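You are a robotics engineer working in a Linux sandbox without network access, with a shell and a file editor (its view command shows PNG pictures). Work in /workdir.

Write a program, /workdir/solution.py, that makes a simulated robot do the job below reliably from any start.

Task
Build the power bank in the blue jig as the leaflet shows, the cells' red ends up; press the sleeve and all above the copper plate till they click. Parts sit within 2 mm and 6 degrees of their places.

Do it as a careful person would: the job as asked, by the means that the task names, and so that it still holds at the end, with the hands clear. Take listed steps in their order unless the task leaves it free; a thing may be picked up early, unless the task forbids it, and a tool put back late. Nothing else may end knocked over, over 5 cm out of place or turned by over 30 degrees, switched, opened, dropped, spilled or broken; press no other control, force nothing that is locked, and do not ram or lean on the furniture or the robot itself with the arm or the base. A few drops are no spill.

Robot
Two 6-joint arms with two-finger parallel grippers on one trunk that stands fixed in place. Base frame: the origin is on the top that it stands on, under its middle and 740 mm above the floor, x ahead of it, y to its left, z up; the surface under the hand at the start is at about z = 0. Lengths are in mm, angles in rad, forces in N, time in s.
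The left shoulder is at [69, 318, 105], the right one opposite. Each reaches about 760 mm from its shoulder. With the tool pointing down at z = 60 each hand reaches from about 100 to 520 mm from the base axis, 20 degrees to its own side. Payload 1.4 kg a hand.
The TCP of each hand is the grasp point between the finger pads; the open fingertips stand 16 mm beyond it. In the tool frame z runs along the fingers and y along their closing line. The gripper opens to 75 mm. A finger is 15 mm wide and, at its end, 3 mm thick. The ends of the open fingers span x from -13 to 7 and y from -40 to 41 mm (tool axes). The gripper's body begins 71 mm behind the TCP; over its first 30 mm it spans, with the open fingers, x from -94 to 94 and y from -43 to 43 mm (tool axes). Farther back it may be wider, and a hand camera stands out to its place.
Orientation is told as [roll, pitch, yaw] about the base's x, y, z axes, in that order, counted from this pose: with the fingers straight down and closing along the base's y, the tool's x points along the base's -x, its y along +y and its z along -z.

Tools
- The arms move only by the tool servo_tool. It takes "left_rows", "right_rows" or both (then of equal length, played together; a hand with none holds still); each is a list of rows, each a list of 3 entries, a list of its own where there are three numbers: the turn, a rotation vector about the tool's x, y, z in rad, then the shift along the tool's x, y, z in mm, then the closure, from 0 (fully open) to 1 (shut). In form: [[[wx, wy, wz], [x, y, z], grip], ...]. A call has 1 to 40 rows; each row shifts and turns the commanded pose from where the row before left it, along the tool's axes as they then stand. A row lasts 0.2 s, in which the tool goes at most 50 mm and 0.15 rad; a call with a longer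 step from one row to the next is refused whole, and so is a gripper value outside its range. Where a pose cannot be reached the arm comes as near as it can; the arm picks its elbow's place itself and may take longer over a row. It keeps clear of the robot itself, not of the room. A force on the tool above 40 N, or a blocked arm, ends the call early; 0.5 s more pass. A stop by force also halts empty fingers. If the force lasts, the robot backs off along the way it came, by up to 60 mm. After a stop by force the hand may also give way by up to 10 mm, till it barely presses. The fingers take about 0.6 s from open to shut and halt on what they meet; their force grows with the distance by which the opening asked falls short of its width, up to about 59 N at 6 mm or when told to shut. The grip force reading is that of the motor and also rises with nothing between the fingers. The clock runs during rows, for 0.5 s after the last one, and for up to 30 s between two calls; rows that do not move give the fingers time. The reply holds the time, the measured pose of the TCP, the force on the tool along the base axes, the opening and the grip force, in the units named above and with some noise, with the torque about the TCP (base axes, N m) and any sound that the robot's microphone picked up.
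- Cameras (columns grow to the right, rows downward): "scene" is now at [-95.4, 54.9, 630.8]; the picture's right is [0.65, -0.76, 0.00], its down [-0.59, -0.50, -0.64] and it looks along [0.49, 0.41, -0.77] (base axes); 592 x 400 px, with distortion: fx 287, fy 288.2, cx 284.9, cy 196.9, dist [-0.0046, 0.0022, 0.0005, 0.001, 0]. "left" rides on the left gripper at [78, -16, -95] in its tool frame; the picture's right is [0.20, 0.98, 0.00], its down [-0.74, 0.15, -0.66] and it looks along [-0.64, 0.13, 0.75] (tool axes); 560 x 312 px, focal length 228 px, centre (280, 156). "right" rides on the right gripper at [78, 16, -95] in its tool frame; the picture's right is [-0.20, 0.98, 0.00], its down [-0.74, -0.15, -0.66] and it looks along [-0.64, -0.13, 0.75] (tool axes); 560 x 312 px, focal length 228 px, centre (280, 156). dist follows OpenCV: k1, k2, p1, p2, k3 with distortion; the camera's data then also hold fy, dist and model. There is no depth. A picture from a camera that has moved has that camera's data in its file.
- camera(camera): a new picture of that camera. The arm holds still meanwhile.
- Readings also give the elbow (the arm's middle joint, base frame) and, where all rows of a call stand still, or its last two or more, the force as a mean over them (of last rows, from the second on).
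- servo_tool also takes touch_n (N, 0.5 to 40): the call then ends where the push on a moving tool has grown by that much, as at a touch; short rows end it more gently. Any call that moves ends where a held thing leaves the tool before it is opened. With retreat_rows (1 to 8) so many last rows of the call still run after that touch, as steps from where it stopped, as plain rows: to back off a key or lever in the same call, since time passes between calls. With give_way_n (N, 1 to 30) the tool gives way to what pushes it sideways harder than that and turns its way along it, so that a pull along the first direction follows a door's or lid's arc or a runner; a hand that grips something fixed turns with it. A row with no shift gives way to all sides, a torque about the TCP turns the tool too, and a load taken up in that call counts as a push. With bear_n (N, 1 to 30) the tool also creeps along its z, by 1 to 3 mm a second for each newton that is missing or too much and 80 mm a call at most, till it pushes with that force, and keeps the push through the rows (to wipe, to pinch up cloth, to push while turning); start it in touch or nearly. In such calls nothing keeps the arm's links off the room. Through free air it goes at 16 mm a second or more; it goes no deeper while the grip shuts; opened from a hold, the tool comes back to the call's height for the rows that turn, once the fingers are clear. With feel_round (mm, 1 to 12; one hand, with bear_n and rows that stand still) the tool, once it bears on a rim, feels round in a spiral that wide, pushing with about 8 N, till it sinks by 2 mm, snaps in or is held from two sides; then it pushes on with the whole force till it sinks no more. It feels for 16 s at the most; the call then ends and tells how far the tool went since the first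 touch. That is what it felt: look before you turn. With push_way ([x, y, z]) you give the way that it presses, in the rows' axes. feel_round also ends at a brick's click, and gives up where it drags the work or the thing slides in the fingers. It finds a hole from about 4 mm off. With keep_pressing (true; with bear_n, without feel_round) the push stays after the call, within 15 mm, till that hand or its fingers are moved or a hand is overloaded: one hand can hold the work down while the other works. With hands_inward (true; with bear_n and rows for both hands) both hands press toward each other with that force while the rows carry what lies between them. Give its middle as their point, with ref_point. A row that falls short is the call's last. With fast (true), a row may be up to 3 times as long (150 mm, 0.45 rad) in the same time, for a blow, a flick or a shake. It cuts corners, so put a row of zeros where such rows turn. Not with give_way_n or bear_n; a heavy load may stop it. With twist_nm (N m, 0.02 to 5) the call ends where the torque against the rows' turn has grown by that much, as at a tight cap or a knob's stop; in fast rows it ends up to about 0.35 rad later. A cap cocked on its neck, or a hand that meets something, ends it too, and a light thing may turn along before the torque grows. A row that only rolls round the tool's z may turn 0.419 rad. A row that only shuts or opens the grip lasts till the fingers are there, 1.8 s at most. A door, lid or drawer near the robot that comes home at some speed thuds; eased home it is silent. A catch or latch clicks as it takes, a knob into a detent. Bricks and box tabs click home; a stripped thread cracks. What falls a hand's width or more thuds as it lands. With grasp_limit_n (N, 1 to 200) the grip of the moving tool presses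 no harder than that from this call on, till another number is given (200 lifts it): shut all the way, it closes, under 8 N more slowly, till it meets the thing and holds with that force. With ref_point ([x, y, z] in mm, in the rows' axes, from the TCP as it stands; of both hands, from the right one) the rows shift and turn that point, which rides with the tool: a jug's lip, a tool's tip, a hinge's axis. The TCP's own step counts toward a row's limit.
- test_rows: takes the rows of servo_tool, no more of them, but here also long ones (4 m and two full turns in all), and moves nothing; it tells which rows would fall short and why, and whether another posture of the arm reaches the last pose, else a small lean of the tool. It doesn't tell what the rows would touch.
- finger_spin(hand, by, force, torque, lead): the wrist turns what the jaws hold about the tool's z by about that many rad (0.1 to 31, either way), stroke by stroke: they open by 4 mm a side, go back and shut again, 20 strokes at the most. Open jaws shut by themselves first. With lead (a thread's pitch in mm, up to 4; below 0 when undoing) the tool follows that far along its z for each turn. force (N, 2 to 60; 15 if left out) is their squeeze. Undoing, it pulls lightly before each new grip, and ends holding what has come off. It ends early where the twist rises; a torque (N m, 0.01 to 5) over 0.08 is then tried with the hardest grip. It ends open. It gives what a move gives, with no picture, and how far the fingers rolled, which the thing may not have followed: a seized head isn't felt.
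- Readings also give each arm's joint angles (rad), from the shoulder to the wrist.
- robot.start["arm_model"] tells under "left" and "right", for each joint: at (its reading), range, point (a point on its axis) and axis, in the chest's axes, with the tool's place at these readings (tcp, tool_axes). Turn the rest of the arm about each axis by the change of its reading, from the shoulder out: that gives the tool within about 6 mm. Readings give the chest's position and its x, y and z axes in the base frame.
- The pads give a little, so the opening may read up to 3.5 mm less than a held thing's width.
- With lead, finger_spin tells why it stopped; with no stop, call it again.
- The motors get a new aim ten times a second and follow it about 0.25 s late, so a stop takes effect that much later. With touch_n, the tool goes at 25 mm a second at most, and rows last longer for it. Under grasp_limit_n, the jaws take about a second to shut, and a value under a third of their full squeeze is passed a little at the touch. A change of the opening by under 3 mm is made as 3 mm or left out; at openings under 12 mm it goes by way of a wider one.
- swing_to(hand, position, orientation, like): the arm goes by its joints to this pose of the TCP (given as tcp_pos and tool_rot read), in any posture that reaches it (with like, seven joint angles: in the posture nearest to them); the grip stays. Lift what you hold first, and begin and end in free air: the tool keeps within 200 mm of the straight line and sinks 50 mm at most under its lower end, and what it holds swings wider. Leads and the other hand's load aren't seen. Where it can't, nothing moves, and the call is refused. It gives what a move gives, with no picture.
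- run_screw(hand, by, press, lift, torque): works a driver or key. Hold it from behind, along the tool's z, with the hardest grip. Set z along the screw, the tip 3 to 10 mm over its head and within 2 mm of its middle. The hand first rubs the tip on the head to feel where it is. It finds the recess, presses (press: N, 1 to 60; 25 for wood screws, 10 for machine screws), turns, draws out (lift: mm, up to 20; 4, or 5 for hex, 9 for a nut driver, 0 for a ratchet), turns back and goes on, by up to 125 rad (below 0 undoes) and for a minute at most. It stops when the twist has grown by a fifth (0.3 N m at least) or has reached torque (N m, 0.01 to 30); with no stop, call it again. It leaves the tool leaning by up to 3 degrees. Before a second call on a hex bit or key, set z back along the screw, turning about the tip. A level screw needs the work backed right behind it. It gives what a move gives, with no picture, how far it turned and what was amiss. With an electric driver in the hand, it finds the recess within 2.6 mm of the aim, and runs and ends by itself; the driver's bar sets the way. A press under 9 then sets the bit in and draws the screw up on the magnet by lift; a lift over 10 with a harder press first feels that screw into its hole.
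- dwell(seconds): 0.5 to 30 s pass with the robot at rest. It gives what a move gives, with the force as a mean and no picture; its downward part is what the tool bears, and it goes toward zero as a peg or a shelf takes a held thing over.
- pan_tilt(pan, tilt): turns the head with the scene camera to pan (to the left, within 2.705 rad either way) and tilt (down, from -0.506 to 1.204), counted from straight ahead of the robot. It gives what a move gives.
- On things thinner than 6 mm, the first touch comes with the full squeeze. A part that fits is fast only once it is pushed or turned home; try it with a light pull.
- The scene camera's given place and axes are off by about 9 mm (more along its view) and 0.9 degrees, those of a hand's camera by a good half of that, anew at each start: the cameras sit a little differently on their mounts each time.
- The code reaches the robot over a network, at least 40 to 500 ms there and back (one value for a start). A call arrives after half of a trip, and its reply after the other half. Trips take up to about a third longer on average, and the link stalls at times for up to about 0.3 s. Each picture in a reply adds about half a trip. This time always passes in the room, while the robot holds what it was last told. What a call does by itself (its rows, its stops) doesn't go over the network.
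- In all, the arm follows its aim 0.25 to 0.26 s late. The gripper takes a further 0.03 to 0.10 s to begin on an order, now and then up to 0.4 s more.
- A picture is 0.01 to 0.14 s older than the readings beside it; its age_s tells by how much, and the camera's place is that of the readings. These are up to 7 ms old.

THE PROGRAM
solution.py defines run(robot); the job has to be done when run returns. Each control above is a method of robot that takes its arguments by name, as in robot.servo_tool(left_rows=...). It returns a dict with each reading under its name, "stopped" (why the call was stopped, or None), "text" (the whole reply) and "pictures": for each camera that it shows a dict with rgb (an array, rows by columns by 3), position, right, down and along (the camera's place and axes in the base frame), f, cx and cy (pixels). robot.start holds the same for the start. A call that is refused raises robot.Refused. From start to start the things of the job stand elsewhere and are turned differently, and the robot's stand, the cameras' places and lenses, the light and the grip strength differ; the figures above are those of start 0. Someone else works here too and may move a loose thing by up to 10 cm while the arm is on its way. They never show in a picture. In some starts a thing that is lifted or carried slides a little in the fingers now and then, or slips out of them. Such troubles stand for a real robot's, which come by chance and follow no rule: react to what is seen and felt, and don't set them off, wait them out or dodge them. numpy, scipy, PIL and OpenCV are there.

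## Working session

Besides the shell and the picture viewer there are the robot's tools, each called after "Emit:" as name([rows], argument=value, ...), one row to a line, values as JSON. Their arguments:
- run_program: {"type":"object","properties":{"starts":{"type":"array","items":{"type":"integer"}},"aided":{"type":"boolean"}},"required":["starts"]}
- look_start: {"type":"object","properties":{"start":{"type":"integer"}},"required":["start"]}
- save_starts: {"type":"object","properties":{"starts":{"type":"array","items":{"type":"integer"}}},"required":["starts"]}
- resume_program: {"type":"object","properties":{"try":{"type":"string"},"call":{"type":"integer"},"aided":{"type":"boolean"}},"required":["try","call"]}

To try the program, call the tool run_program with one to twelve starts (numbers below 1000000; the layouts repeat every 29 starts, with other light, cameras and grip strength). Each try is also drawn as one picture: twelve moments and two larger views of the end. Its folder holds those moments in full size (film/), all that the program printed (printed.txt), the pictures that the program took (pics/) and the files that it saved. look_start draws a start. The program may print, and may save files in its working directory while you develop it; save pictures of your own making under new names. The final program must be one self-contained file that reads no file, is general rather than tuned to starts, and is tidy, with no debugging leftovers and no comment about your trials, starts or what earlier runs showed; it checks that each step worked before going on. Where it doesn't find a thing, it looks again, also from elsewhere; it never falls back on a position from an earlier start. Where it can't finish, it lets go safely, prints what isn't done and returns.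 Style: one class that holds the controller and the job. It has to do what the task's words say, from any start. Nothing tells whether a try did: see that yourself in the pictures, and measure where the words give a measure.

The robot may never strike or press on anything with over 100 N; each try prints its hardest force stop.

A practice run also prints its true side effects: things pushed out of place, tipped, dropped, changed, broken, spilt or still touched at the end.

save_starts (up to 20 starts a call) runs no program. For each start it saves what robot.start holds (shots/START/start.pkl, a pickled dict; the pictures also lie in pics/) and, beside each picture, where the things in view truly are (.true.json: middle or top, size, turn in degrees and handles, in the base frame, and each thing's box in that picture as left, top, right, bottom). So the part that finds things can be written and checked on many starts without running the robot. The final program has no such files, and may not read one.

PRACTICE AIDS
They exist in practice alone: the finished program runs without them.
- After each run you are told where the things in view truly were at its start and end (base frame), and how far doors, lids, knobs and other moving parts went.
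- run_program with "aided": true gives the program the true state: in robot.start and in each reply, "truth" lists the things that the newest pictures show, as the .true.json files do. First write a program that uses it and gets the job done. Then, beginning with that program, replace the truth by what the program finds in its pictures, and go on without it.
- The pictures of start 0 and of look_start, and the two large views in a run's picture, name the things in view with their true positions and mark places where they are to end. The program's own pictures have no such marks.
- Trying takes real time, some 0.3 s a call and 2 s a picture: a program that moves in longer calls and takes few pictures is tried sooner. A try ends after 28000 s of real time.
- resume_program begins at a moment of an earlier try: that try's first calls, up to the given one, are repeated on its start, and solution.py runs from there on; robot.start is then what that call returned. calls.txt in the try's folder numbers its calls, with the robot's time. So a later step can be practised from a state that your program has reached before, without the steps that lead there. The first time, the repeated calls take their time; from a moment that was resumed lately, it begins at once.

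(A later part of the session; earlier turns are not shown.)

```bash
cd /workdir && wc -l src/*.py && cat src/00_head.py src/05_shapes.py src/08_class.py
```

```text
   108 src/00_head.py
   140 src/05_shapes.py
    22 src/08_class.py
   173 src/10_arms.py
   369 src/20_vision.py
   246 src/30_motion.py
   456 src/40_survey.py
   205 src/45_plan.py
   485 src/50_hands.py
    74 src/60_job.py
     3 src/90_run.py
  2281 total
"""Builds the power bank in the blue jig, as its leaflet shows.

The arms' readings are some degrees off, so the program first calibrates each arm on
pictures of the jig. From then on it finds every part by fitting a model of its edges
to the hand camera's picture, and guides part and seat together by the same means.
Lengths are in mm, angles in rad, poses are 4 x 4 matrices in the base frame.
"""
import itertools
from types import SimpleNamespace as Record

import cv2
import numpy as np
from scipy.spatial.transform import Rotation

X, Y, Z = np.eye(3)
DOWN = np.diag([-1.0, 1.0, -1.0])
SIDE = {"left": -1, "right": 1}
JOINT_LOW = np.array([-2.583, -1.535, 0.035, -1.535, 0.035, -2.059])
JOINT_HIGH = np.array([3.019, 2.059, 3.054, 1.535, 3.106, 2.059])
LINKS = np.array([[20, 0, 0], [0, 0, 264], [-60, 0, 245], [0, 0, 74], [0, 0, 0], [44, 0, 166.35]])
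# An arm's errors: six joint offsets, four joints' sag under the hand, the whole arm's shift,
# the camera's turn and the camera's shift.
ERRORS = 19
ERROR_MEAN = np.r_[np.zeros(6), np.radians([0.12, 0, 0.5, 0.5]), np.zeros(9)]
ERROR_SPREAD = np.r_[np.radians([1.5, 1.5, 1.5, 3, 2.5, 2.5, 0.1, 0.1, 0.15, 0.25]), 13, 10, 8,
                     np.radians([0.5] * 3), 5, 5, 5]
JOINT_PLAY = np.radians([0.11, 0.08, 0.08, 0.1, 0.1, 0.1])
PARK = np.array([0, -0.45, 1.05, 1.3, 1.57, 0])
CRUISE = 80  # above every loose thing
FRICTION = np.radians(0.2)  # by which a joint trails its command
STIFFNESS = np.array([80, 80, 80, 10, 10, 10]) * 1000  # N mm to the rad


def turn(vector):
    return cv2.Rodrigues(np.asarray(vector, float))[0]


def turn_of(matrix):
    return Rotation.from_matrix(matrix[:3, :3]).as_rotvec()


def pose(place=(0, 0, 0), axes=np.eye(3)):
    matrix = np.eye(4)
    matrix[:3, :3], matrix[:3, 3] = axes, place
    return matrix


def flat(x, y, z=0.0, yaw=0.0):
    return pose((x, y, z), turn(Z * yaw))


def raised(matrix, height):
    return pose(Z * height) @ matrix


def inverse(matrix):
    return pose(-matrix[:3, :3].T @ matrix[:3, 3], matrix[:3, :3].T)


def carry(matrix, points):
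    return np.asarray(points) @ matrix[:3, :3].T + matrix[:3, 3]


def nudge(matrix, twist):
    """Turns a pose about its own origin by twist[:3] and shifts it by twist[3:]."""
    return pose(matrix[:3, 3] + twist[3:], turn(twist[:3]) @ matrix[:3, :3])


def gap(first, second):
    """The twist that nudges the first pose onto the second."""
    return np.r_[turn_of(second[:3, :3] @ first[:3, :3].T), second[:3, 3] - first[:3, 3]]


def yaw_of(matrix):
    return np.arctan2(matrix[1, 0], matrix[0, 0])


def wrap(angle, period=2 * np.pi):
    return (angle + period / 2) % period - period / 2


def norm(vectors):
    return np.sqrt(np.einsum("...i,...i", vectors, vectors, dtype=float))


def unit(vectors):
    return vectors / (norm(vectors)[..., None] + 1e-12)


def spread(tilt, yaw, across, height):
    """Covariance of a twist, from standard deviations in degrees and mm."""
    return np.diag(np.r_[np.radians([tilt, tilt, yaw]), across, across, height] ** 2)


def block(colour, length, width, low, high, x=0.0, y=0.0, corner=0.0, kind="solid"):
    """One layer of a shape: a rounded rectangle that is solid, a hole or only a mark."""
    return Record(colour=colour, length=length, width=width, low=low, high=high, x=x, y=y,
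                  corner=corner, kind=kind)


def disc(colour, diameter, low, high, x=0.0, y=0.0, kind="solid"):
    return block(colour, diameter, diameter, low, high, x, y, diameter / 2, kind)


def mirrored(x, y):
    return sorted({(a * x, b * y) for a in (-1, 1) for b in (-1, 1)})


# Colours as ranges of log(red / green), log(blue / green) and log brightness against the table.
COLOURS = {
    "blue": ((-0.75, -0.13), (0.10, 0.60), (-1.5, 0.7)),
    "print": ((-0.60, -0.06), (0.04, 0.45), (-1.5, 0.7)),
    "orange": ((0.42, 1.30), (-1.30, -0.33), (-1.5, 0.6)),
    "copper": ((0.31, 1.00), (-0.90, -0.28), (-1.2, 0.6)),
    "green": ((-1.80, -0.22), (-0.65, -0.08), (-1.6, 0.5)),
    "red": ((0.45, 1.80), (-0.60, 0.25), (-2.2, 0.5)),
    "cyan": ((-1.20, -0.20), (-0.02, 0.30), (-0.6, 1.0)),
    "glass": ((-1.10, 0.15), (-0.15, 0.40), (-3.0, 0.1)),
    "black": ((-0.15, 0.22), (-0.22, 0.20), (-3.0, -0.55)),
    "grey": ((-0.05, 0.07), (-0.07, 0.08), (-1.4, 0.6)),
    "white": ((-0.08, 0.15), (-0.18, 0.08), (0.25, 1.5)),
    "steel": ((-0.12, 0.20), (-0.22, 0.12), (-0.8, 1.5)),
    "yellow": ((-0.05, 0.35), (-1.20, -0.25), (-0.6, 1.5)),
    "slate": ((-0.12, 0.10), (-0.12, 0.15), (-2.0, -0.1)),
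    "wood": ((0.10, 0.32), (-0.48, -0.18), (-1.0, 0.6)),
    "paper": ((0.0, 0.14), (-0.18, 0.0), (0.15, 1.5)),
    "glint": ((-0.30, 0.20), (-0.60, 0.25), (0.22, 3.0)),
    "finger": ((-0.20, 0.35), (-0.30, 0.20), (-3.0, -0.40)),
}
# The least tint, the sum of the first two, of colours that differ from others by little else.
TINTS = {"red": 0.25, "grey": -0.035, "paper": -0.05, "white": -0.075, "glint": -0.085}
COLOUR_TABLE = np.array([ranges + ((TINTS.get(name, -9), 9),) for name, ranges in COLOURS.items()], np.float32)
NEUTRAL = ("black", "grey", "white", "glint")
GRID = 4  # cells of a height map to the mm
SPACING = 1.6  # between the samples of an edge
SURE = 0.5  # the proof that settles a thing
LEAFLET_LEAN, LEAFLET_WIDTH = 0.52, 424
BLEED = 0.25  # pixels by which blur may swell or shrink an outline
EDGE = 0.07  # the contrast at which an edge counts by half

# A finger's sections from the tip up: z, front x, back x, inner and outer y from the pad's plane.
FINGER = np.array([[16, 7, -4.9, 0, 2.8], [-10.5, 6.9, -28.2, 0.7, 7.6], [-42, 7, -57.3, 3, 20.6],
                   [-60, 7.5, -90, 3.5, 24], [-71, 8, -94, 3.5, 24]])
HEEL = (-94, -46)  # back x and z of a finger's carriage
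TIP = np.array([1.0, 0, 17])  # midway between the fingertips
# Balls that cover the rest of the hand: centre in the tool frame and radius.
PALM = np.array([(x, y, -88, 20) for x in (-74, -42, -10) for y in (-42, -14, 14, 42)]
                + [(78, -14, -95, 19), (78, 14, -95, 19), (40, 0, -110, 22), (0, 0, -120, 25),
                   (-44, 0, -125, 40), (-44, 0, -166, 42)])

# What the robot keeps apart by itself: balls in the left hand, balls in a finger from its pad's plane,
# and rods (two ends and a radius) for the mast, the arms' posts and their feet.
GUARD_HAND = np.array([(88, -20, -108, 11), (-55, 0, -86, 42)])
GUARD_FINGER = np.array([(5, 3.5, 10, -1), (-10, -3.5, -11, 14), (-84, 14.5, -58, 9), (-50, 6.5, -55, 17),
                         (-3, 12.5, -55, 12)])
GUARD_RODS = np.array([(15, 0, 46, -150, 0, 503, 23), (15, 0, 24, -9, 0, 73, 44)]
                      + [(60, y, 65, 60, y, 117, 41) for y in (-300, 300)]
                      + [(x, y - 84, 40, x, y + 84, 40, 31) for x in (47, 73) for y in (-300, 300)], float)

# Each shape stands on z = 0 with its length along x.
SHAPES = {
    "jig": [block("blue", 134.5, 78.0, 0, 10.5, corner=5.0)]
    + [block("blue", 16.0, 4.4, 10.5, 13.5, x, y) for x, y in mirrored(47.1, 31.2)]
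    + [block("blue", 4.4, 16.0, 10.5, 13.5, x, y) for x, y in mirrored(53.1, 25.1)]
    + [disc("steel", 5.4, 11.7, 11.7, x, y, "mark") for x, y in mirrored(62.2, 33.2)],
    "bottom cap": [block("orange", 100, 56, 0, 6.0, corner=3.8),
                   block("orange", 90.0, 46.0, 2.3, 6.0, kind="hole")]
    + [block("orange", 2.2, 47.0, 6.0, 10.2, x, y) for x, y in mirrored(46.1, 0)]
    + [block("orange", 28.0, 2.2, 6.0, 10.2, x, y) for x, y in mirrored(31.0, 24.1)],
    "spring plate": [block("white", 89.0, 45.0, 0, 1.0, corner=2)]
    + [disc("steel", 11.0, 1.5, 1.5, x, y, "mark") for x, y in mirrored(10.8, 10.8) + mirrored(32.4, 10.8)],
    "cell frame": [block("black", 89.0, 45.3, 0, 38.0, corner=1.3)]
    + [disc("black", 19.1, 0, 38.0, x, y, "hole") for x, y in mirrored(10.8, 10.8) + mirrored(32.4, 10.8)]
    + [disc("black", 4.8, 38.0, 74, x, y) for x, y in mirrored(21.6, 0)],
    "cell": [disc("green", 17.8, 0, 65), disc("red", 13.7, 65, 65, kind="mark"),
             disc("steel", 8.0, 65, 65, kind="mark")],
    "sleeve": [block("grey", 100, 56, 0, 62.0, corner=3.9), block("grey", 94.4, 50.4, 62.0, 65.0),
               block("grey", 90.5, 46.5, 0, 65.0, kind="hole")],
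    "copper plate": [block("copper", 88.7, 44.7, 0, 1.3, corner=1), block("black", 24.0, 19.9, 1.3, 7.0)]
    + [disc("copper", 5.5, 0, 1.3, x, y, "hole") for x, y in mirrored(21.6, 0)]
    + [disc("steel", 6.9, 1.3, 1.3, x, y, "mark") for x, y in mirrored(32.4, 10.8)]
    + [block("black", 5.4, 20.0, 1.3, 7.0, x, y) for x, y in mirrored(37.8, 0)]
    + [block("black", 2.3, 20.0, 1.3, 9.0, x, y) for x, y in mirrored(42.0, 0)]
    + [block("black", 8.0, 2.3, 1.3, 9.0, x, y) for x, y in mirrored(32.1, 21.5)],
    "board": [block("print", 80, 40, 0, 1.6, corner=2)]
    + [block("steel", size + wall, size + wall, 1.6, 4.0, x, y, kind=kind)
       for size, x, y in ((21.3, -25.1, 0), (14.3, 5.1, 8.1), (11.3, 11.1, -10.0))
       for wall, kind in ((1.7, "solid"), (0, "hole"))]
    + [block("steel", 5.3, 12.8, 1.6, 10.0, 30.7, y) for y in (-8.0, 8.0)]
    + [block("black", 4.0, 11.5, 10.0, 10.0, 30.7, y, kind="mark") for y in (-8.0, 8.0)],
    "top cap": [block("orange", 100, 56, 0, 25.0, corner=3.8),
                disc("orange", 22.0, 23, 25.0, -25.1, 0, "hole"),
                disc("orange", 14.9, 23, 25.0, 5.1, 8.2, "hole"),
                disc("orange", 11.9, 23, 25.0, 11.1, -9.9, "hole"),
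                block("orange", 8.1, 31.2, 23, 25.0, 30.8, 0, kind="hole")],
    "port cover": [block("black", 13.0, 35.0, 5.5, 8.0, corner=3.0), block("black", 7.4, 30.4, 0, 5.5)],
    "indicator": [disc("black", 20.0, 0, 12.0), disc("cyan", 15.6, 12.0, 12.0, kind="mark"),
                  disc("glass", 11.2, 12.0, 12.0, kind="mark")],
    "torch": [disc("steel", 13.0, 0, 12.0), disc("yellow", 7.0, 12.0, 12.0, kind="mark")],
    "button": [disc("red", 9.7, 0, 13.6)],
    "rack": [block("wood", 180.0, 88.0, 0, 20.0)]
    + [disc("wood", 20.1, 2, 20.0, x, y, "hole") for x, y in mirrored(23.0, 23.0) + mirrored(69.0, 23.0)],
    "tray": [block("wood", 180.0, 220.0, 0, 8.0)],
    "next tray": [block("wood", 150.0, 220.0, 0, 8.0)],
    "foot": [block("slate", 70.0, 200.0, 0, 3.0, corner=6.0)]
    + [disc("slate", 6.2, 0, 3.0, x, y, "hole") for x, y in mirrored(20, 50) + mirrored(20, 90)],
    "post": [disc("finger", 84, 0, 400)],
}


def kind_of(turns, level, cues, width, tip, on, seat, entry, click=False):
    """What the job needs to know of a part.

    turns: in how many ways round it fits (0: any); level: the height at which it is kept;
    cues: colour, height and size of the patches that give it away;
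    width: across which it is held; tip: the fingertips' height on it;
    on, seat: the part that guides it and its place on that; entry: how deep it is guided."""
    return Record(turns=turns, level=level, cues=cues, width=width, tip=tip, on=on, seat=seat,
                  entry=entry, click=click)


# The parts in the order of the leaflet.
PARTS = {
    "bottom cap": kind_of(2, 0, [("orange", 4, 75)], 56, 1.5, "jig", (0, 0, 12.0), 3.5),
    "spring plate": kind_of(2, 16, [("white", 1, 62)], 45, -1.2, "bottom cap", (0, 0, 2.6), 7.6),
    "cell frame": kind_of(2, 0, [("black", 25, 80)], 45.3, 20, "bottom cap", (0, 0, 3.7), 6.5),
    "cell": kind_of(0, 0, [("red", 65, 9), ("green", 32, 30)], 18.3, 53, "cell frame", (0, 0, 4.0), 34.0),
    "sleeve": kind_of(2, 0, [("grey", 35, 85)], 56, 40, "bottom cap", (0, 0, 6.0), 4.2, True),
    "copper plate": kind_of(2, 16, [("copper", 1, 50)], 44.7, -1.5, "cell frame", (0, 0, 69.4), 5.6),
    "board": kind_of(1, 16, [("blue", 2, 45)], 40, -2.5, "copper plate", (0, 0, 7.0), 2.4, True),
    "button": kind_of(0, 0, [("red", 7, 12)], 10, 5, "board", (11.1, -10, 1.6), 2.4, True),
    "torch": kind_of(0, 0, [("glint", 12, 10)], 13, 4.5, "board", (5.1, 8.1, 1.6), 2.4, True),
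    "indicator": kind_of(0, 0, [("cyan", 12, 9), ("black", 7, 18)], 20, 4.5, "board", (-25.1, 0, 1.6), 2.4, True),
    "top cap": kind_of(1, 0, [("orange", 18, 80)], 56, 9, "sleeve", (0, 0, 62.0), 3.6, True),
    "port cover": kind_of(2, 16, [("black", 7, 22)], 13, 4.3, "top cap", (30.8, 0, 19.5), 5.5, True),
}
HOLES = [(x, y, 0) for x in (-32.4, -10.8, 10.8, 32.4) for y in (10.8, -10.8)]  # of the cell frame
BEARERS = ("jig", "bottom cap", "rack", "tray", "foot")  # on which small parts may lie
MARKS = {"torch": (0, -1), "indicator": (-1, 0)}  # how the tones on a top differ from those at its rim
GRIP = 55
LIGHT = 2.5  # the force with which a part is rubbed on its seat
RUBS = ((2, 6, 8), (8, 9, 8), (8, 7, 6), (6, 5, 4), (4, 2, 0))  # radii of the turns, call by call
YAW_TRIALS = np.radians([0, 0.6, -0.6, 0, 1.2, -1.2])
PUSHES = (7, 13, 19, 24, 28, 31, 33, 33)
RAISING = {48: 2, 53: 1, 58: 0, 63: 0, 68: 1}  # tilts from a lying part's axis, and what speaks against them
PLAN_LIMIT = 80


class PowerBank:
    """The controller of both arms and the job that they do."""

    def __init__(self, robot):
        self.robot = robot
        self.chance = np.random.default_rng(0)
        self.models = {name: self.model_of(layers) for name, layers in SHAPES.items()}
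        self.skin = self.finger_points()
        self.arms = {name: Record(name=name, base=np.array([60.0, -300 * side, 0]), errors=ERROR_MEAN.copy(),
                                  slot=ERRORS * (side > 0), sag=np.zeros(6), slack=np.zeros(6),
                                  grip=0.0, held=None, last=None, studied=False)
                     for name, side in SIDE.items()}
        self.casts, self.views, self.sightings, self.things, self.walls = {}, [], [], [], []
        self.count, self.jig, self.doubt = 0, None, np.diag(np.tile(ERROR_SPREAD, 2) ** 2)
        self.busy, self.table, self.interest = None, np.zeros((0, 3)), np.zeros(0)
        self.stack, self.failures, self.clicks = [], [], 0
        self.dropped, self.button_tried = set(), False
        self.read(robot.start)
        for name, arm in self.arms.items():
            self.lose_track(arm)
            arm.mount = inverse(arm.told) @ self.view_of(name, robot.start["pictures"][name]).told
```

```bash
cd /workdir && cat src/10_arms.py src/30_motion.py
```

```text
    # ------------------------------------------------------------------ arms

    @staticmethod
    def chain(arm, joints):
        """Where an arm's joints are, their axes, and the pose of its tool."""
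        side = SIDE[arm.name]
        place, axes, points, ways = np.array([60.0, -300 * side, 105]), np.eye(3), [], []
        for angle, axis, link in zip(joints - (0, 0, 0, 0, np.pi / 2, 0),
                                     (side * Z, Y, Y, Y, side * X, side * Z), LINKS):
            points.append(place)
            ways.append(axes @ axis)
            axes = axes @ turn(axis * angle)
            place = place + axes @ link
        return np.array(points), np.array(ways), pose(place, axes)

    @staticmethod
    def joints_for(arm, tool):
        """The joint angles that put an ideal arm's tool at a pose; None if it is too far."""
        side = SIDE[arm.name]
        wrist = tool[:3, 3] - tool[:3, :3] @ LINKS[5] - (60, -300 * side, 105)
        heading = np.arctan2(wrist[1], wrist[0])
        axes = turn(-Z * heading) @ tool[:3, :3]
        pitch = np.arctan2(axes[0, 2], axes[2, 2]) % (2 * np.pi)
        out, up = norm(wrist[:2]) - 20 - 74 * np.sin(pitch), wrist[2] - 74 * np.cos(pitch)
        upper, fore = norm(LINKS[1:3])
        cosine = (out ** 2 + up ** 2 - upper ** 2 - fore ** 2) / (2 * upper * fore)
        if abs(cosine) > 1:
            return None
        bend = np.arccos(cosine)
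        shoulder = np.arctan2(out, up) - np.arctan2(fore * np.sin(bend), upper + fore * cosine)
        elbow = bend + np.arctan2(60, 245)
        return np.array([side * heading, shoulder, elbow, pitch - shoulder - elbow,
                         np.pi / 2 - side * np.arcsin(axes[1, 2]), side * np.arctan2(axes[1, 0], axes[1, 1])])

    def loads(self, arm, joints):
        """The levers, in dm, with which the hand's weight pulls on the second to fifth joint."""
        points, ways, tool = self.chain(arm, joints)
        return (np.cross(carry(tool, (-19, 0, -100)) - points, -Z) * ways).sum(1)[1:5] / 100

    def errors_at(self, arm, joints):
        return arm.errors[:6] + np.r_[0, arm.errors[6:10] * self.loads(arm, joints), 0]

    def true_chain(self, arm, joints):
        """The joints' places and axes and the tool's pose as they truly are at these readings."""
        points, ways, tool = self.chain(arm, joints + self.errors_at(arm, joints))
        return points + arm.errors[10:13], ways, pose(arm.errors[10:13]) @ tool

    def tool_at(self, arm, joints):
        return self.true_chain(arm, joints)[2]

    def guard(self, arm, joints, opening):
        """The room that is left, at some readings, before the robot would refuse to move for fear of its own body."""
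        points, ways, tool = self.chain(arm, joints)
        finger = GUARD_FINGER + (0, opening / 2, 0, 0)
        hand = np.vstack([GUARD_HAND * (1, -SIDE[arm.name], 1, 1), finger, finger * (1, -1, 1, 1)])
        centres, radii = np.vstack([points[3:5], carry(tool, hand[:, :3])]), np.r_[45, 35, hand[:, 3]]
        along = unit(points[2] - points[1])
        inward = np.cross(ways[1], along)
        upper = np.r_[points[1] - 10 * inward - 3 * along, points[1] - 36 * inward + 200 * along, 57]
        starts, ends, girths = np.split(np.vstack([upper, GUARD_RODS])[:, None], (3, 6), 2)
        shares = np.clip(((centres - starts) * (ends - starts)).sum(2) / norm(ends - starts) ** 2, 0, 1)
        rooms = norm(centres - starts - shares[..., None] * (ends - starts)) - radii - girths[..., 0]
        wrist_out = (points[4] - points[0]) @ np.cross(ways[1], Z)
        return min(rooms.min(), wrist_out - 25)

    def reach(self, arm, tool, margin=0.05, opening=None):
        """The readings at which the tool truly has this pose; None beyond the joints' range or too near the body."""
        true = self.joints_for(arm, pose(-arm.errors[10:13]) @ tool)
        if true is None or (true < JOINT_LOW).any() or (true > JOINT_HIGH).any():
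            return None
        joints = true - self.errors_at(arm, true - arm.errors[:6])
        within = min((joints - JOINT_LOW).min(), (JOINT_HIGH - joints).min()) > margin
        return joints if within and self.guard(arm, joints, opening or arm.opening) > 3.5 + 200 * margin else None

    @staticmethod
    def mount_of(arm):
        return nudge(arm.mount, arm.errors[13:])

    def place_view(self, view):
        """Gives a hand camera's view its pose by what is now known of the arm's errors."""
        arm = self.arms[view.camera]
        view.tool = self.tool_at(arm, view.joints)
        view.pose = view.tool @ self.mount_of(arm)

    def levers(self, arm, joints, origin):
        """The twist about an origin that each of the arm's errors gives to what its camera sees."""
        points, ways, tool = self.true_chain(arm, joints)
        by_joint = np.c_[ways, np.cross(ways, origin - points)]
        axes, eye = tool[:3, :3].T, carry(tool, self.mount_of(arm)[:3, 3])
        return np.vstack([by_joint, by_joint[1:5] * self.loads(arm, joints)[:, None], np.eye(6)[3:],
                          np.c_[axes, np.cross(axes, origin - eye)], np.c_[np.zeros((3, 3)), axes]]).T

    def play_in(self, arm, joints, origin):
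        """The covariance of what no calibration explains, as a twist about an origin."""
        levers = self.levers(arm, joints, origin)[:, :6] * JOINT_PLAY
        return levers @ levers.T + spread(0.1, 0.1, 0.3, 0.3)

    def doubt_in(self, view, thing):
        """The covariance of the twist from where a view should show a thing to where it does."""
        arm, origin = self.arms[view.camera], thing.pose[:3, 3]
        slopes, columns = self.levers(arm, view.joints, origin), arm.slot + np.arange(ERRORS)
        if thing.slot:
            slopes, columns = np.c_[slopes, -np.eye(6)[:, 2:]], np.r_[columns, thing.slot + np.arange(4)]
        own = spread(thing.wobble, 0.3, 0.3, 0.1) if thing.slot or thing.free < 1 else spread(thing.wobble, 5 + 4 * thing.wobble, 10 if thing.built else 2.5, thing.loft)
        return slopes @ self.doubt[np.ix_(columns, columns)] @ slopes.T + self.play_in(arm, view.joints, origin) + own

    def note(self, view, thing, found):
        """Keeps a fit of a thing at rest, or with None of the fingers, for the calibration."""
        doubt = np.linalg.inv(found.weight + np.linalg.inv(spread(30, 100, 100, 100)))
        doubt += spread(max(thing.wobble, 0.2), 0.2, 0.2, 0.2) if thing else spread(0.3, 0.3, 0.3, 0.5)
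        if not view.seen:
            self.sightings.append(Record(arm=self.arms[view.camera], joints=view.joints, seen=view.seen))
        view.seen.append(Record(thing=thing, local=inverse(view.pose) @ found.pose, weight=np.linalg.inv(doubt),
                                trust=1.0))

    def equations(self, sighting):
        """One picture's share of the normal equations, with the arm's play in it taken out."""
        arm = sighting.arm
        tool = self.tool_at(arm, sighting.joints)
        camera, levers = tool @ self.mount_of(arm), self.levers(arm, sighting.joints, tool[:3, 3])
        count = len(sighting.seen)
        slopes, misses = np.zeros((count, 6, 6 + ERRORS + 4 * count)), np.zeros((count, 6))
        columns = list(arm.slot + np.arange(ERRORS))
        for index, seen in enumerate(sighting.seen):
            place, shift = camera @ seen.local, np.eye(6)
            shift[3:, :3] = np.cross(place[:3, 3] - tool[:3, 3], np.eye(3))
            if seen.thing:
                slopes[index, :, :6 + ERRORS] = np.c_[shift, shift @ levers]
                slopes[index, 2:, 6 + ERRORS + 4 * index:][:, :4] = -np.eye(4)
            else:
                slopes[index, :, ERRORS:6 + ERRORS] = shift @ levers[:, -6:]
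            misses[index] = gap(place, seen.thing.pose if seen.thing else tool)
            columns += list((seen.thing.slot if seen.thing else 0) + np.arange(4))
        weights = np.array([seen.weight for seen in sighting.seen])
        weighed = slopes.transpose(0, 2, 1) @ weights * np.array([seen.trust for seen in sighting.seen])[:, None, None]
        normal, pull = (weighed @ slopes).sum(0), (weighed @ misses[..., None]).sum(0)[:, 0]
        play = np.linalg.inv(normal[:6, :6] + np.linalg.inv(self.play_in(arm, sighting.joints, tool[:3, 3])))
        for seen, rest, weight in zip(sighting.seen, misses - slopes[..., :6] @ play @ pull[:6], weights):
            seen.misfit = rest @ weight @ rest
        return (np.array(columns), normal[6:, 6:] - normal[6:, :6] @ play @ normal[:6, 6:],
                pull[6:] - normal[6:, :6] @ play @ pull[:6])

    def calibrate(self, rounds=2):
        """Finds the arms' errors and the things' places that best explain all sightings."""
        for sighting in self.sightings:
            sighting.seen[:] = [seen for seen in sighting.seen if not seen.thing or seen.thing.proof >= 0]
        self.sightings = [sighting for sighting in self.sightings if sighting.seen]
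        all_seen = [seen for sighting in self.sightings for seen in sighting.seen]
        things = list({seen.thing.number: seen.thing for seen in all_seen if seen.thing}.values())
        for thing in self.things:
            thing.slot = None
        for index, thing in enumerate(things):
            thing.slot = 2 * ERRORS + 4 * index
        prior = np.r_[ERROR_SPREAD, ERROR_SPREAD, np.ravel([(thing.free / 100, thing.free, thing.free, thing.loft) for thing in things])] ** -2.0
        back = inverse(self.jig.pose)
        for number in range(rounds):
            normal = np.diag(prior)
            pull = prior * np.r_[np.ravel([ERROR_MEAN - arm.errors for arm in self.arms.values()]),
                                 np.ravel([(0, 0, 0, thing.level - thing.pose[2, 3]) for thing in things])]
            for columns, own_normal, own_pull in map(self.equations, self.sightings):
                np.add.at(normal, np.ix_(columns, columns), own_normal)
                np.add.at(pull, columns, own_pull)
            self.doubt = np.linalg.inv(normal)
            step = self.doubt @ pull
            for arm in self.arms.values():
                arm.errors = arm.errors + step[arm.slot:][:ERRORS]
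            for thing in things:
                thing.pose = nudge(thing.pose, np.r_[0, 0, step[thing.slot:][:4]])
            for seen in all_seen if number else []:
                seen.trust = 1 / (1 + seen.misfit / 15)
        for thing in self.stack[1:]:
            thing.pose = self.jig.pose @ back @ thing.pose

    # ------------------------------------------------------------------ room

    @staticmethod
    def boxes_of(layers):
        """A shape as boxes: pose, half sizes, corner radius. A wide hollow leaves four walls."""
        hollow = [k for k in layers if k.kind == "hole" and k.length > 60 and k.low > 0]
        solids = [k for k in layers if k.kind == "solid"]
        for hole in hollow:
            body = solids.pop(0)
            end, side = (body.length - hole.length) / 2, (body.width - hole.width) / 2
            solids += [block("", end, body.width, 0, body.high, x) for x, _ in mirrored((body.length - end) / 2, 0)]
            solids += [block("", body.length, side, 0, body.high, 0, y) for _, y in mirrored(0, (body.width - side) / 2)]
        return [(pose((k.x, k.y, (k.low + k.high) / 2)), np.array([k.length, k.width, k.high - k.low]) / 2, k.corner)
                for k in solids]

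    @staticmethod
    def rod(start, end, radius):
        along = unit(end - start)
        across = unit(np.cross(along, (0.1, 0.9, 0.4)))
        place = pose((start + end) / 2, np.c_[across, np.cross(along, across), along])
        return place, np.array([radius, radius, norm(end - start) / 2 + radius]), radius

    def body_of(self, arm):
        """Boxes round an arm while it is parked."""
        points, _, tool = self.true_chain(arm, PARK)
        return [self.rod(points[k], points[k + 1], 48) for k in (1, 2, 3)] + [
            (tool @ pose((-20, 0, -135)), np.array([75, 75, 75]), 20),
            (tool @ pose((75, 0, -100)), np.array([25, 35, 25]), 0),
            (tool @ pose((-25, 0, -25)), np.array([35, 55, 42]), 0)]

    def fixtures(self, arm):
        """Boxes for the mast, the arms' posts, the other arm, the wall and the leaflets."""
        boxes = [self.rod(rod[:3], rod[3:6], rod[6] - 3) for rod in GUARD_RODS[:2]]
        boxes += [(pose((0, 0, 8)), (55, 55, 14), 55)] + self.walls
        for other in self.arms.values():
            boxes += [(pose(other.base + Z * 22), (38, 38, 22), 38), (pose(other.base + Z * 100), (52, 52, 58), 45)]
            boxes += [] if other is arm else self.body_of(other)
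        return boxes

    @staticmethod
    def boxes(boxes):
        places, halves, corners = (np.array(column, float) for column in zip(*boxes))
        return Record(backs=np.linalg.inv(places), halves=halves, corners=corners)

    def obstacles(self, arm, skip=()):
        """All that an arm has to keep off, but for the table, as arrays for `distances`."""
        return self.boxes(self.fixtures(arm) + [(thing.pose @ place, half, corner) for thing in self.things if thing not in skip
                                                for place, half, corner in self.models[thing.name].boxes])

    @staticmethod
    def measure(boxes, points, chosen=slice(None)):
        """The signed distance of each point (columns) from each box (rows)."""
        backs, corners = boxes.backs[chosen], boxes.corners[chosen, None]
        beyond = np.abs(points @ backs[:, :3, :3].transpose(0, 2, 1) + backs[:, None, :3, 3]) - boxes.halves[chosen, None]
        long, wide, high = beyond[..., 0] + corners, beyond[..., 1] + corners, beyond[..., 2]
        side = np.hypot(np.maximum(long, 0), np.maximum(wide, 0)) + np.minimum(np.maximum(long, wide), 0) - corners
        return np.hypot(np.maximum(side, 0), np.maximum(high, 0)) + np.minimum(np.maximum(side, high), 0)

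    def distances(self, boxes, balls):
        """How near the balls (rows of centre and radius) come to each box that is in their range."""
        near = (self.measure(boxes, balls[::12, :3]) - balls[::12, 3]).min(1) < 70
        return np.r_[(self.measure(boxes, balls[:, :3], near) - balls[:, 3]).min(1, initial=99), 99]

    @staticmethod
    def finger_points():
        """Points on one finger's skin, densest at the tip."""
        points = []
        for level in (17, 14, 10, 5, 0, -5, -11, -18, -27, -36, HEEL[1], -58, -69):
            front, back, inner, outer = (np.interp(1 - level, -FINGER[:, 0], FINGER[:, k]) for k in range(1, 5))
            back = HEEL[0] if level <= HEEL[1] else back
            count = int((front - back) / (3.5 + (17 - level) / 7)) + 2
            points += [(x, y, level) for x in np.linspace(front, back, count) for y in (inner, outer)]
        return np.array(points)

    def balls_of(self, arm, joints, opening, load=None):
        """Balls that cover the forearm, the hand and its load, which is a name and a pose in the tool."""
        points, ways, tool = self.true_chain(arm, joints)
        finger = self.skin + Y * opening / 2
        local = [finger, finger * (1, -1, 1)] + ([carry(load[1], self.models[load[0]].skin)] if load else [])
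        fine = carry(tool, np.vstack(local))
        corner = points[3] - turn(ways[2] * np.arctan2(60, 245)) @ unit(points[3] - points[2]) * 245
        links = np.vstack([points[2], np.linspace(corner, points[3], 6)])
        axis = unit(np.cross(np.cross(points[3] - points[2], points[4] - points[3]), points[4] - points[3]))
        return np.vstack([np.c_[links, np.full(7, 45)], np.c_[points[4] + np.outer((-1, 0, 1), axis) * 45, [38] * 3],
                          np.c_[carry(tool, PALM[:, :3]), PALM[:, 3]], np.c_[fine, np.zeros(len(fine))]])

    def room(self, arm, joints, boxes, floor=0.0):
        """The clearance of an arm, with its fingers and load as they are, at other readings."""
        balls = self.balls_of(arm, joints, arm.opening, arm.held)
        allowed = 3 * (self.guard(arm, joints, arm.opening) - 3)
        return min(self.distances(boxes, balls).min(), (balls[:, 2] - balls[:, 3]).min() - floor, allowed)

    def slop(self, arm):
        """How far the fingertips may be from where the calibration puts them."""
        levers = self.levers(arm, arm.joints, self.tool_at(arm, arm.joints)[:3, 3])[3:, :13]
        return 2 * np.trace(levers @ self.doubt[arm.slot:, arm.slot:][:13, :13] @ levers.T) ** 0.5

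    def lifted(self, arm, tool, height, opening=None):
        """The tool's pose higher up, leaning and shifting as far as it must; None if there is no such pose."""
        outward = (tool[:3, 3] - arm.base) * (1, 1, 0)
        lean, shift = (0.04, -1.5) if norm(outward) > 190 else (0.025, 2.5)
        ways = [np.r_[np.cross(unit(outward), Z) * lean, shift * unit(outward)], np.r_[0, 0, 0, 2, 0, 0]]
        leaned = (nudge(raised(tool, height), k * way) for k in range(8) for way in ways[:1 + (k > 0)])
        return next((place for place in leaned if self.reach(arm, place, 0.01, opening) is not None), None)

    def lowest(self, arm, joints):
        balls = self.balls_of(arm, joints, arm.opening, arm.held)
        return (balls[:, 2] - balls[:, 3]).min()

    def climb(self, arm, joints, height):
        """Readings that raise the hand till all of it and of its load is above a height, as far as it can."""
        path, tool = [joints], self.tool_at(arm, joints)
        while (missing := height - self.lowest(arm, path[-1])) >= 1 and len(path) < 25:
            tool = self.lifted(arm, tool, min(missing, 12))
            if tool is None:
                break
            path.append(self.reach(arm, tool, 0.01))
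        return path

    @staticmethod
    def line(start, end):
        """Readings evenly spaced from one posture to another, the first left out."""
        count = int(np.abs((end - start) * (1, 1, 0.8, 0.6, 0.5, 0.5)).max() / 0.015) + 1
        return list(np.linspace(start, end, count + 1)[1:])

    def thin(self, arm, path, step):
        """As few readings of a path as keep each row under a step; the first is left out."""
        tools = [self.chain(arm, joints)[2] for joints in path]
        kept, last = [], tools[0]
        for joints, tool, following in zip(path[1:], tools[1:], tools[2:]):
            twist = gap(last, following)
            if max(norm(twist[:3]) * 320, norm(twist[3:])) > step:
                kept, last = kept + [joints], tool
        return kept + path[1:][-1:]

    def route(self, arm, goal):
        """A free path to a posture: up, across above all loose things and down. None if there is none."""
        boxes, slop = self.obstacles(arm), min(self.slop(arm), 30)

        def free(path, margin, floor=-50.0):
            return all(self.room(arm, joints, boxes, floor) > margin for joints in path)

        for height in CRUISE + slop + np.array([12, 45, 80]):
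            ends = [self.climb(arm, joints, height) for joints in (arm.joints, goal)]
            if not all(free(end[1:], min(self.room(arm, end[0], boxes), 5) - 2) for end in ends):
                continue
            start, end = ends[0][-1], ends[1][-1]
            margin = min(6 + slop, *(self.room(arm, joints, boxes, CRUISE) - 1 for joints in (start, end)))
            for attempt in range(25):
                via = (start + end) / 2 + attempt ** 0.5 * self.chance.normal(0, 0.07, 6) * (1, 1, 1, 1, 1, 2)
                via = np.clip(via, JOINT_LOW + 0.03, JOINT_HIGH - 0.03)
                across = self.line(start, via) + self.line(via, end)
                if free(across[::-2], margin, CRUISE):
                    up, down = self.thin(arm, ends[0], 26), self.thin(arm, ends[1][::-1], 26)
                    return up + up[-1:] + self.thin(arm, [start] + across, 42) + [end][:len(down)] + down
        return None

    # ------------------------------------------------------------------ motion

    def read(self, reply):
        self.clicks += any(sound in str(reply.get("heard")) for sound in ("snap", "click"))
        for name, arm in self.arms.items():
            axes = Rotation.from_euler("xyz", reply[f"{name}_tool_rot"]).as_matrix() @ DOWN
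            arm.told = pose(reply[f"{name}_tcp_pos"], axes)
            arm.joints, arm.opening = self.joints_for(arm, arm.told), reply[f"{name}_opening"]

    def servo(self, arm, orders, **options):
        """Commands a series of poses; False if they were cut short.

        Rows count to 0.1 mm, so each makes up for the last one's rounding."""
        rows = []
        for order in orders:
            twist = gap(arm.order, order)
            for left in range(int(max(norm(twist[:3]) / 0.148, norm(twist[3:]) / 49)) + 1, 0, -1):
                spin, shift = gap(arm.order, order).reshape(2, 3) @ arm.order[:3, :3] / left
                rows.append([spin.round(4).tolist(), shift.round(1).tolist(), arm.grip])
                arm.order = arm.order @ pose(rows[-1][1], turn(rows[-1][0]))
        for first in range(0, len(rows), 40):
            reply = self.robot.servo_tool(**{f"{arm.name}_rows": rows[first:first + 40]}, **options)
            self.read(reply)
            if reply["stopped"] or any("out of reach" in key for key in reply):
                self.lose_track(arm)
                return False
        return True

    @staticmethod
    def lose_track(arm):
        """Takes the readings for the commanded pose, which is no longer known."""
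        arm.order, arm.goal, arm.slack, arm.tracked, arm.trust = arm.told, arm.joints, np.zeros(6), False, 1.0

    def regain_track(self, arm):
        """Makes the commanded pose known again by naming one outright; the hand must be in free air."""
        place = arm.told[:3, 3].round(1)
        angles = Rotation.from_matrix(arm.told[:3, :3] @ DOWN).as_euler("xyz").round(3)
        try:
            reply = self.robot.swing_to(hand=arm.name, position=place.tolist(), orientation=angles.tolist(),
                                        like=np.insert(arm.joints, 2, 0).tolist())
        except self.robot.Refused:
            return
        self.read(reply)
        self.lose_track(arm)
        if not reply["stopped"]:
            arm.order, arm.tracked = pose(place, Rotation.from_euler("xyz", angles).as_matrix() @ DOWN), True
            arm.goal, arm.sag, arm.trust = self.joints_for(arm, arm.order), np.zeros(6), 0.5

    def follow(self, arm, path, free=True, **options):
        """Plays a path of readings, with commands that lead them by the joints' friction and sag.

        The sag is learnt from paths that end in free air. Returns whether it ran to its end."""
        arm.trust = 0.5 if np.abs(path[-1] - arm.goal).max() > 0.2 else max(0.2, arm.trust / (1 + arm.trust))
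        orders = []
        for joints in path:
            arm.slack = np.clip(arm.slack + 2 * (joints - arm.goal), -FRICTION, FRICTION)
            arm.goal = joints
            orders.append(self.chain(arm, np.clip(joints + arm.slack + arm.sag, JOINT_LOW + 0.01, JOINT_HIGH - 0.01))[2])
        if not self.servo(arm, orders, **options):
            return False
        arm.sag = arm.sag + free * arm.trust * np.clip(arm.goal - arm.joints, -0.02, 0.02)
        return True

    def glide(self, arm, tool, step=10.0, **options):
        """Takes the tool straight to a true pose; False if that is out of reach or it is stopped."""
        start = self.tool_at(arm, arm.goal)
        twist = gap(start, tool)
        count = int(max(norm(twist[:3]) * 150, norm(twist[3:])) / step) + 1
        path = [self.reach(arm, nudge(start, twist * k / count), 0.0) for k in range(1, count + 1)]
        return all(joints is not None for joints in path) and self.follow(arm, path, **options)

    def set_fingers(self, arm, opening, **options):
        arm.grip = float(np.clip(1 - opening / 75, 0, 1))
        return self.servo(arm, [arm.order], **options)

    def travel(self, arm, goal):
        """Takes the arm to a posture by a free path; False if there is none or it is stopped."""
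        path = self.route(arm, goal)
        if path is None or not self.follow(arm, path):
            return False
        if not arm.tracked:
            self.regain_track(arm)
        return True

    def park(self, arm):
        if np.abs(arm.joints - PARK).max() > 0.05 and not (arm.studied and self.travel(arm, PARK)):
            path = self.climb(arm, arm.joints, 2 * CRUISE) if arm.studied else [arm.joints]
            self.follow(arm, self.thin(arm, path + self.line(path[-1], PARK), 42))
            self.regain_track(arm)
```

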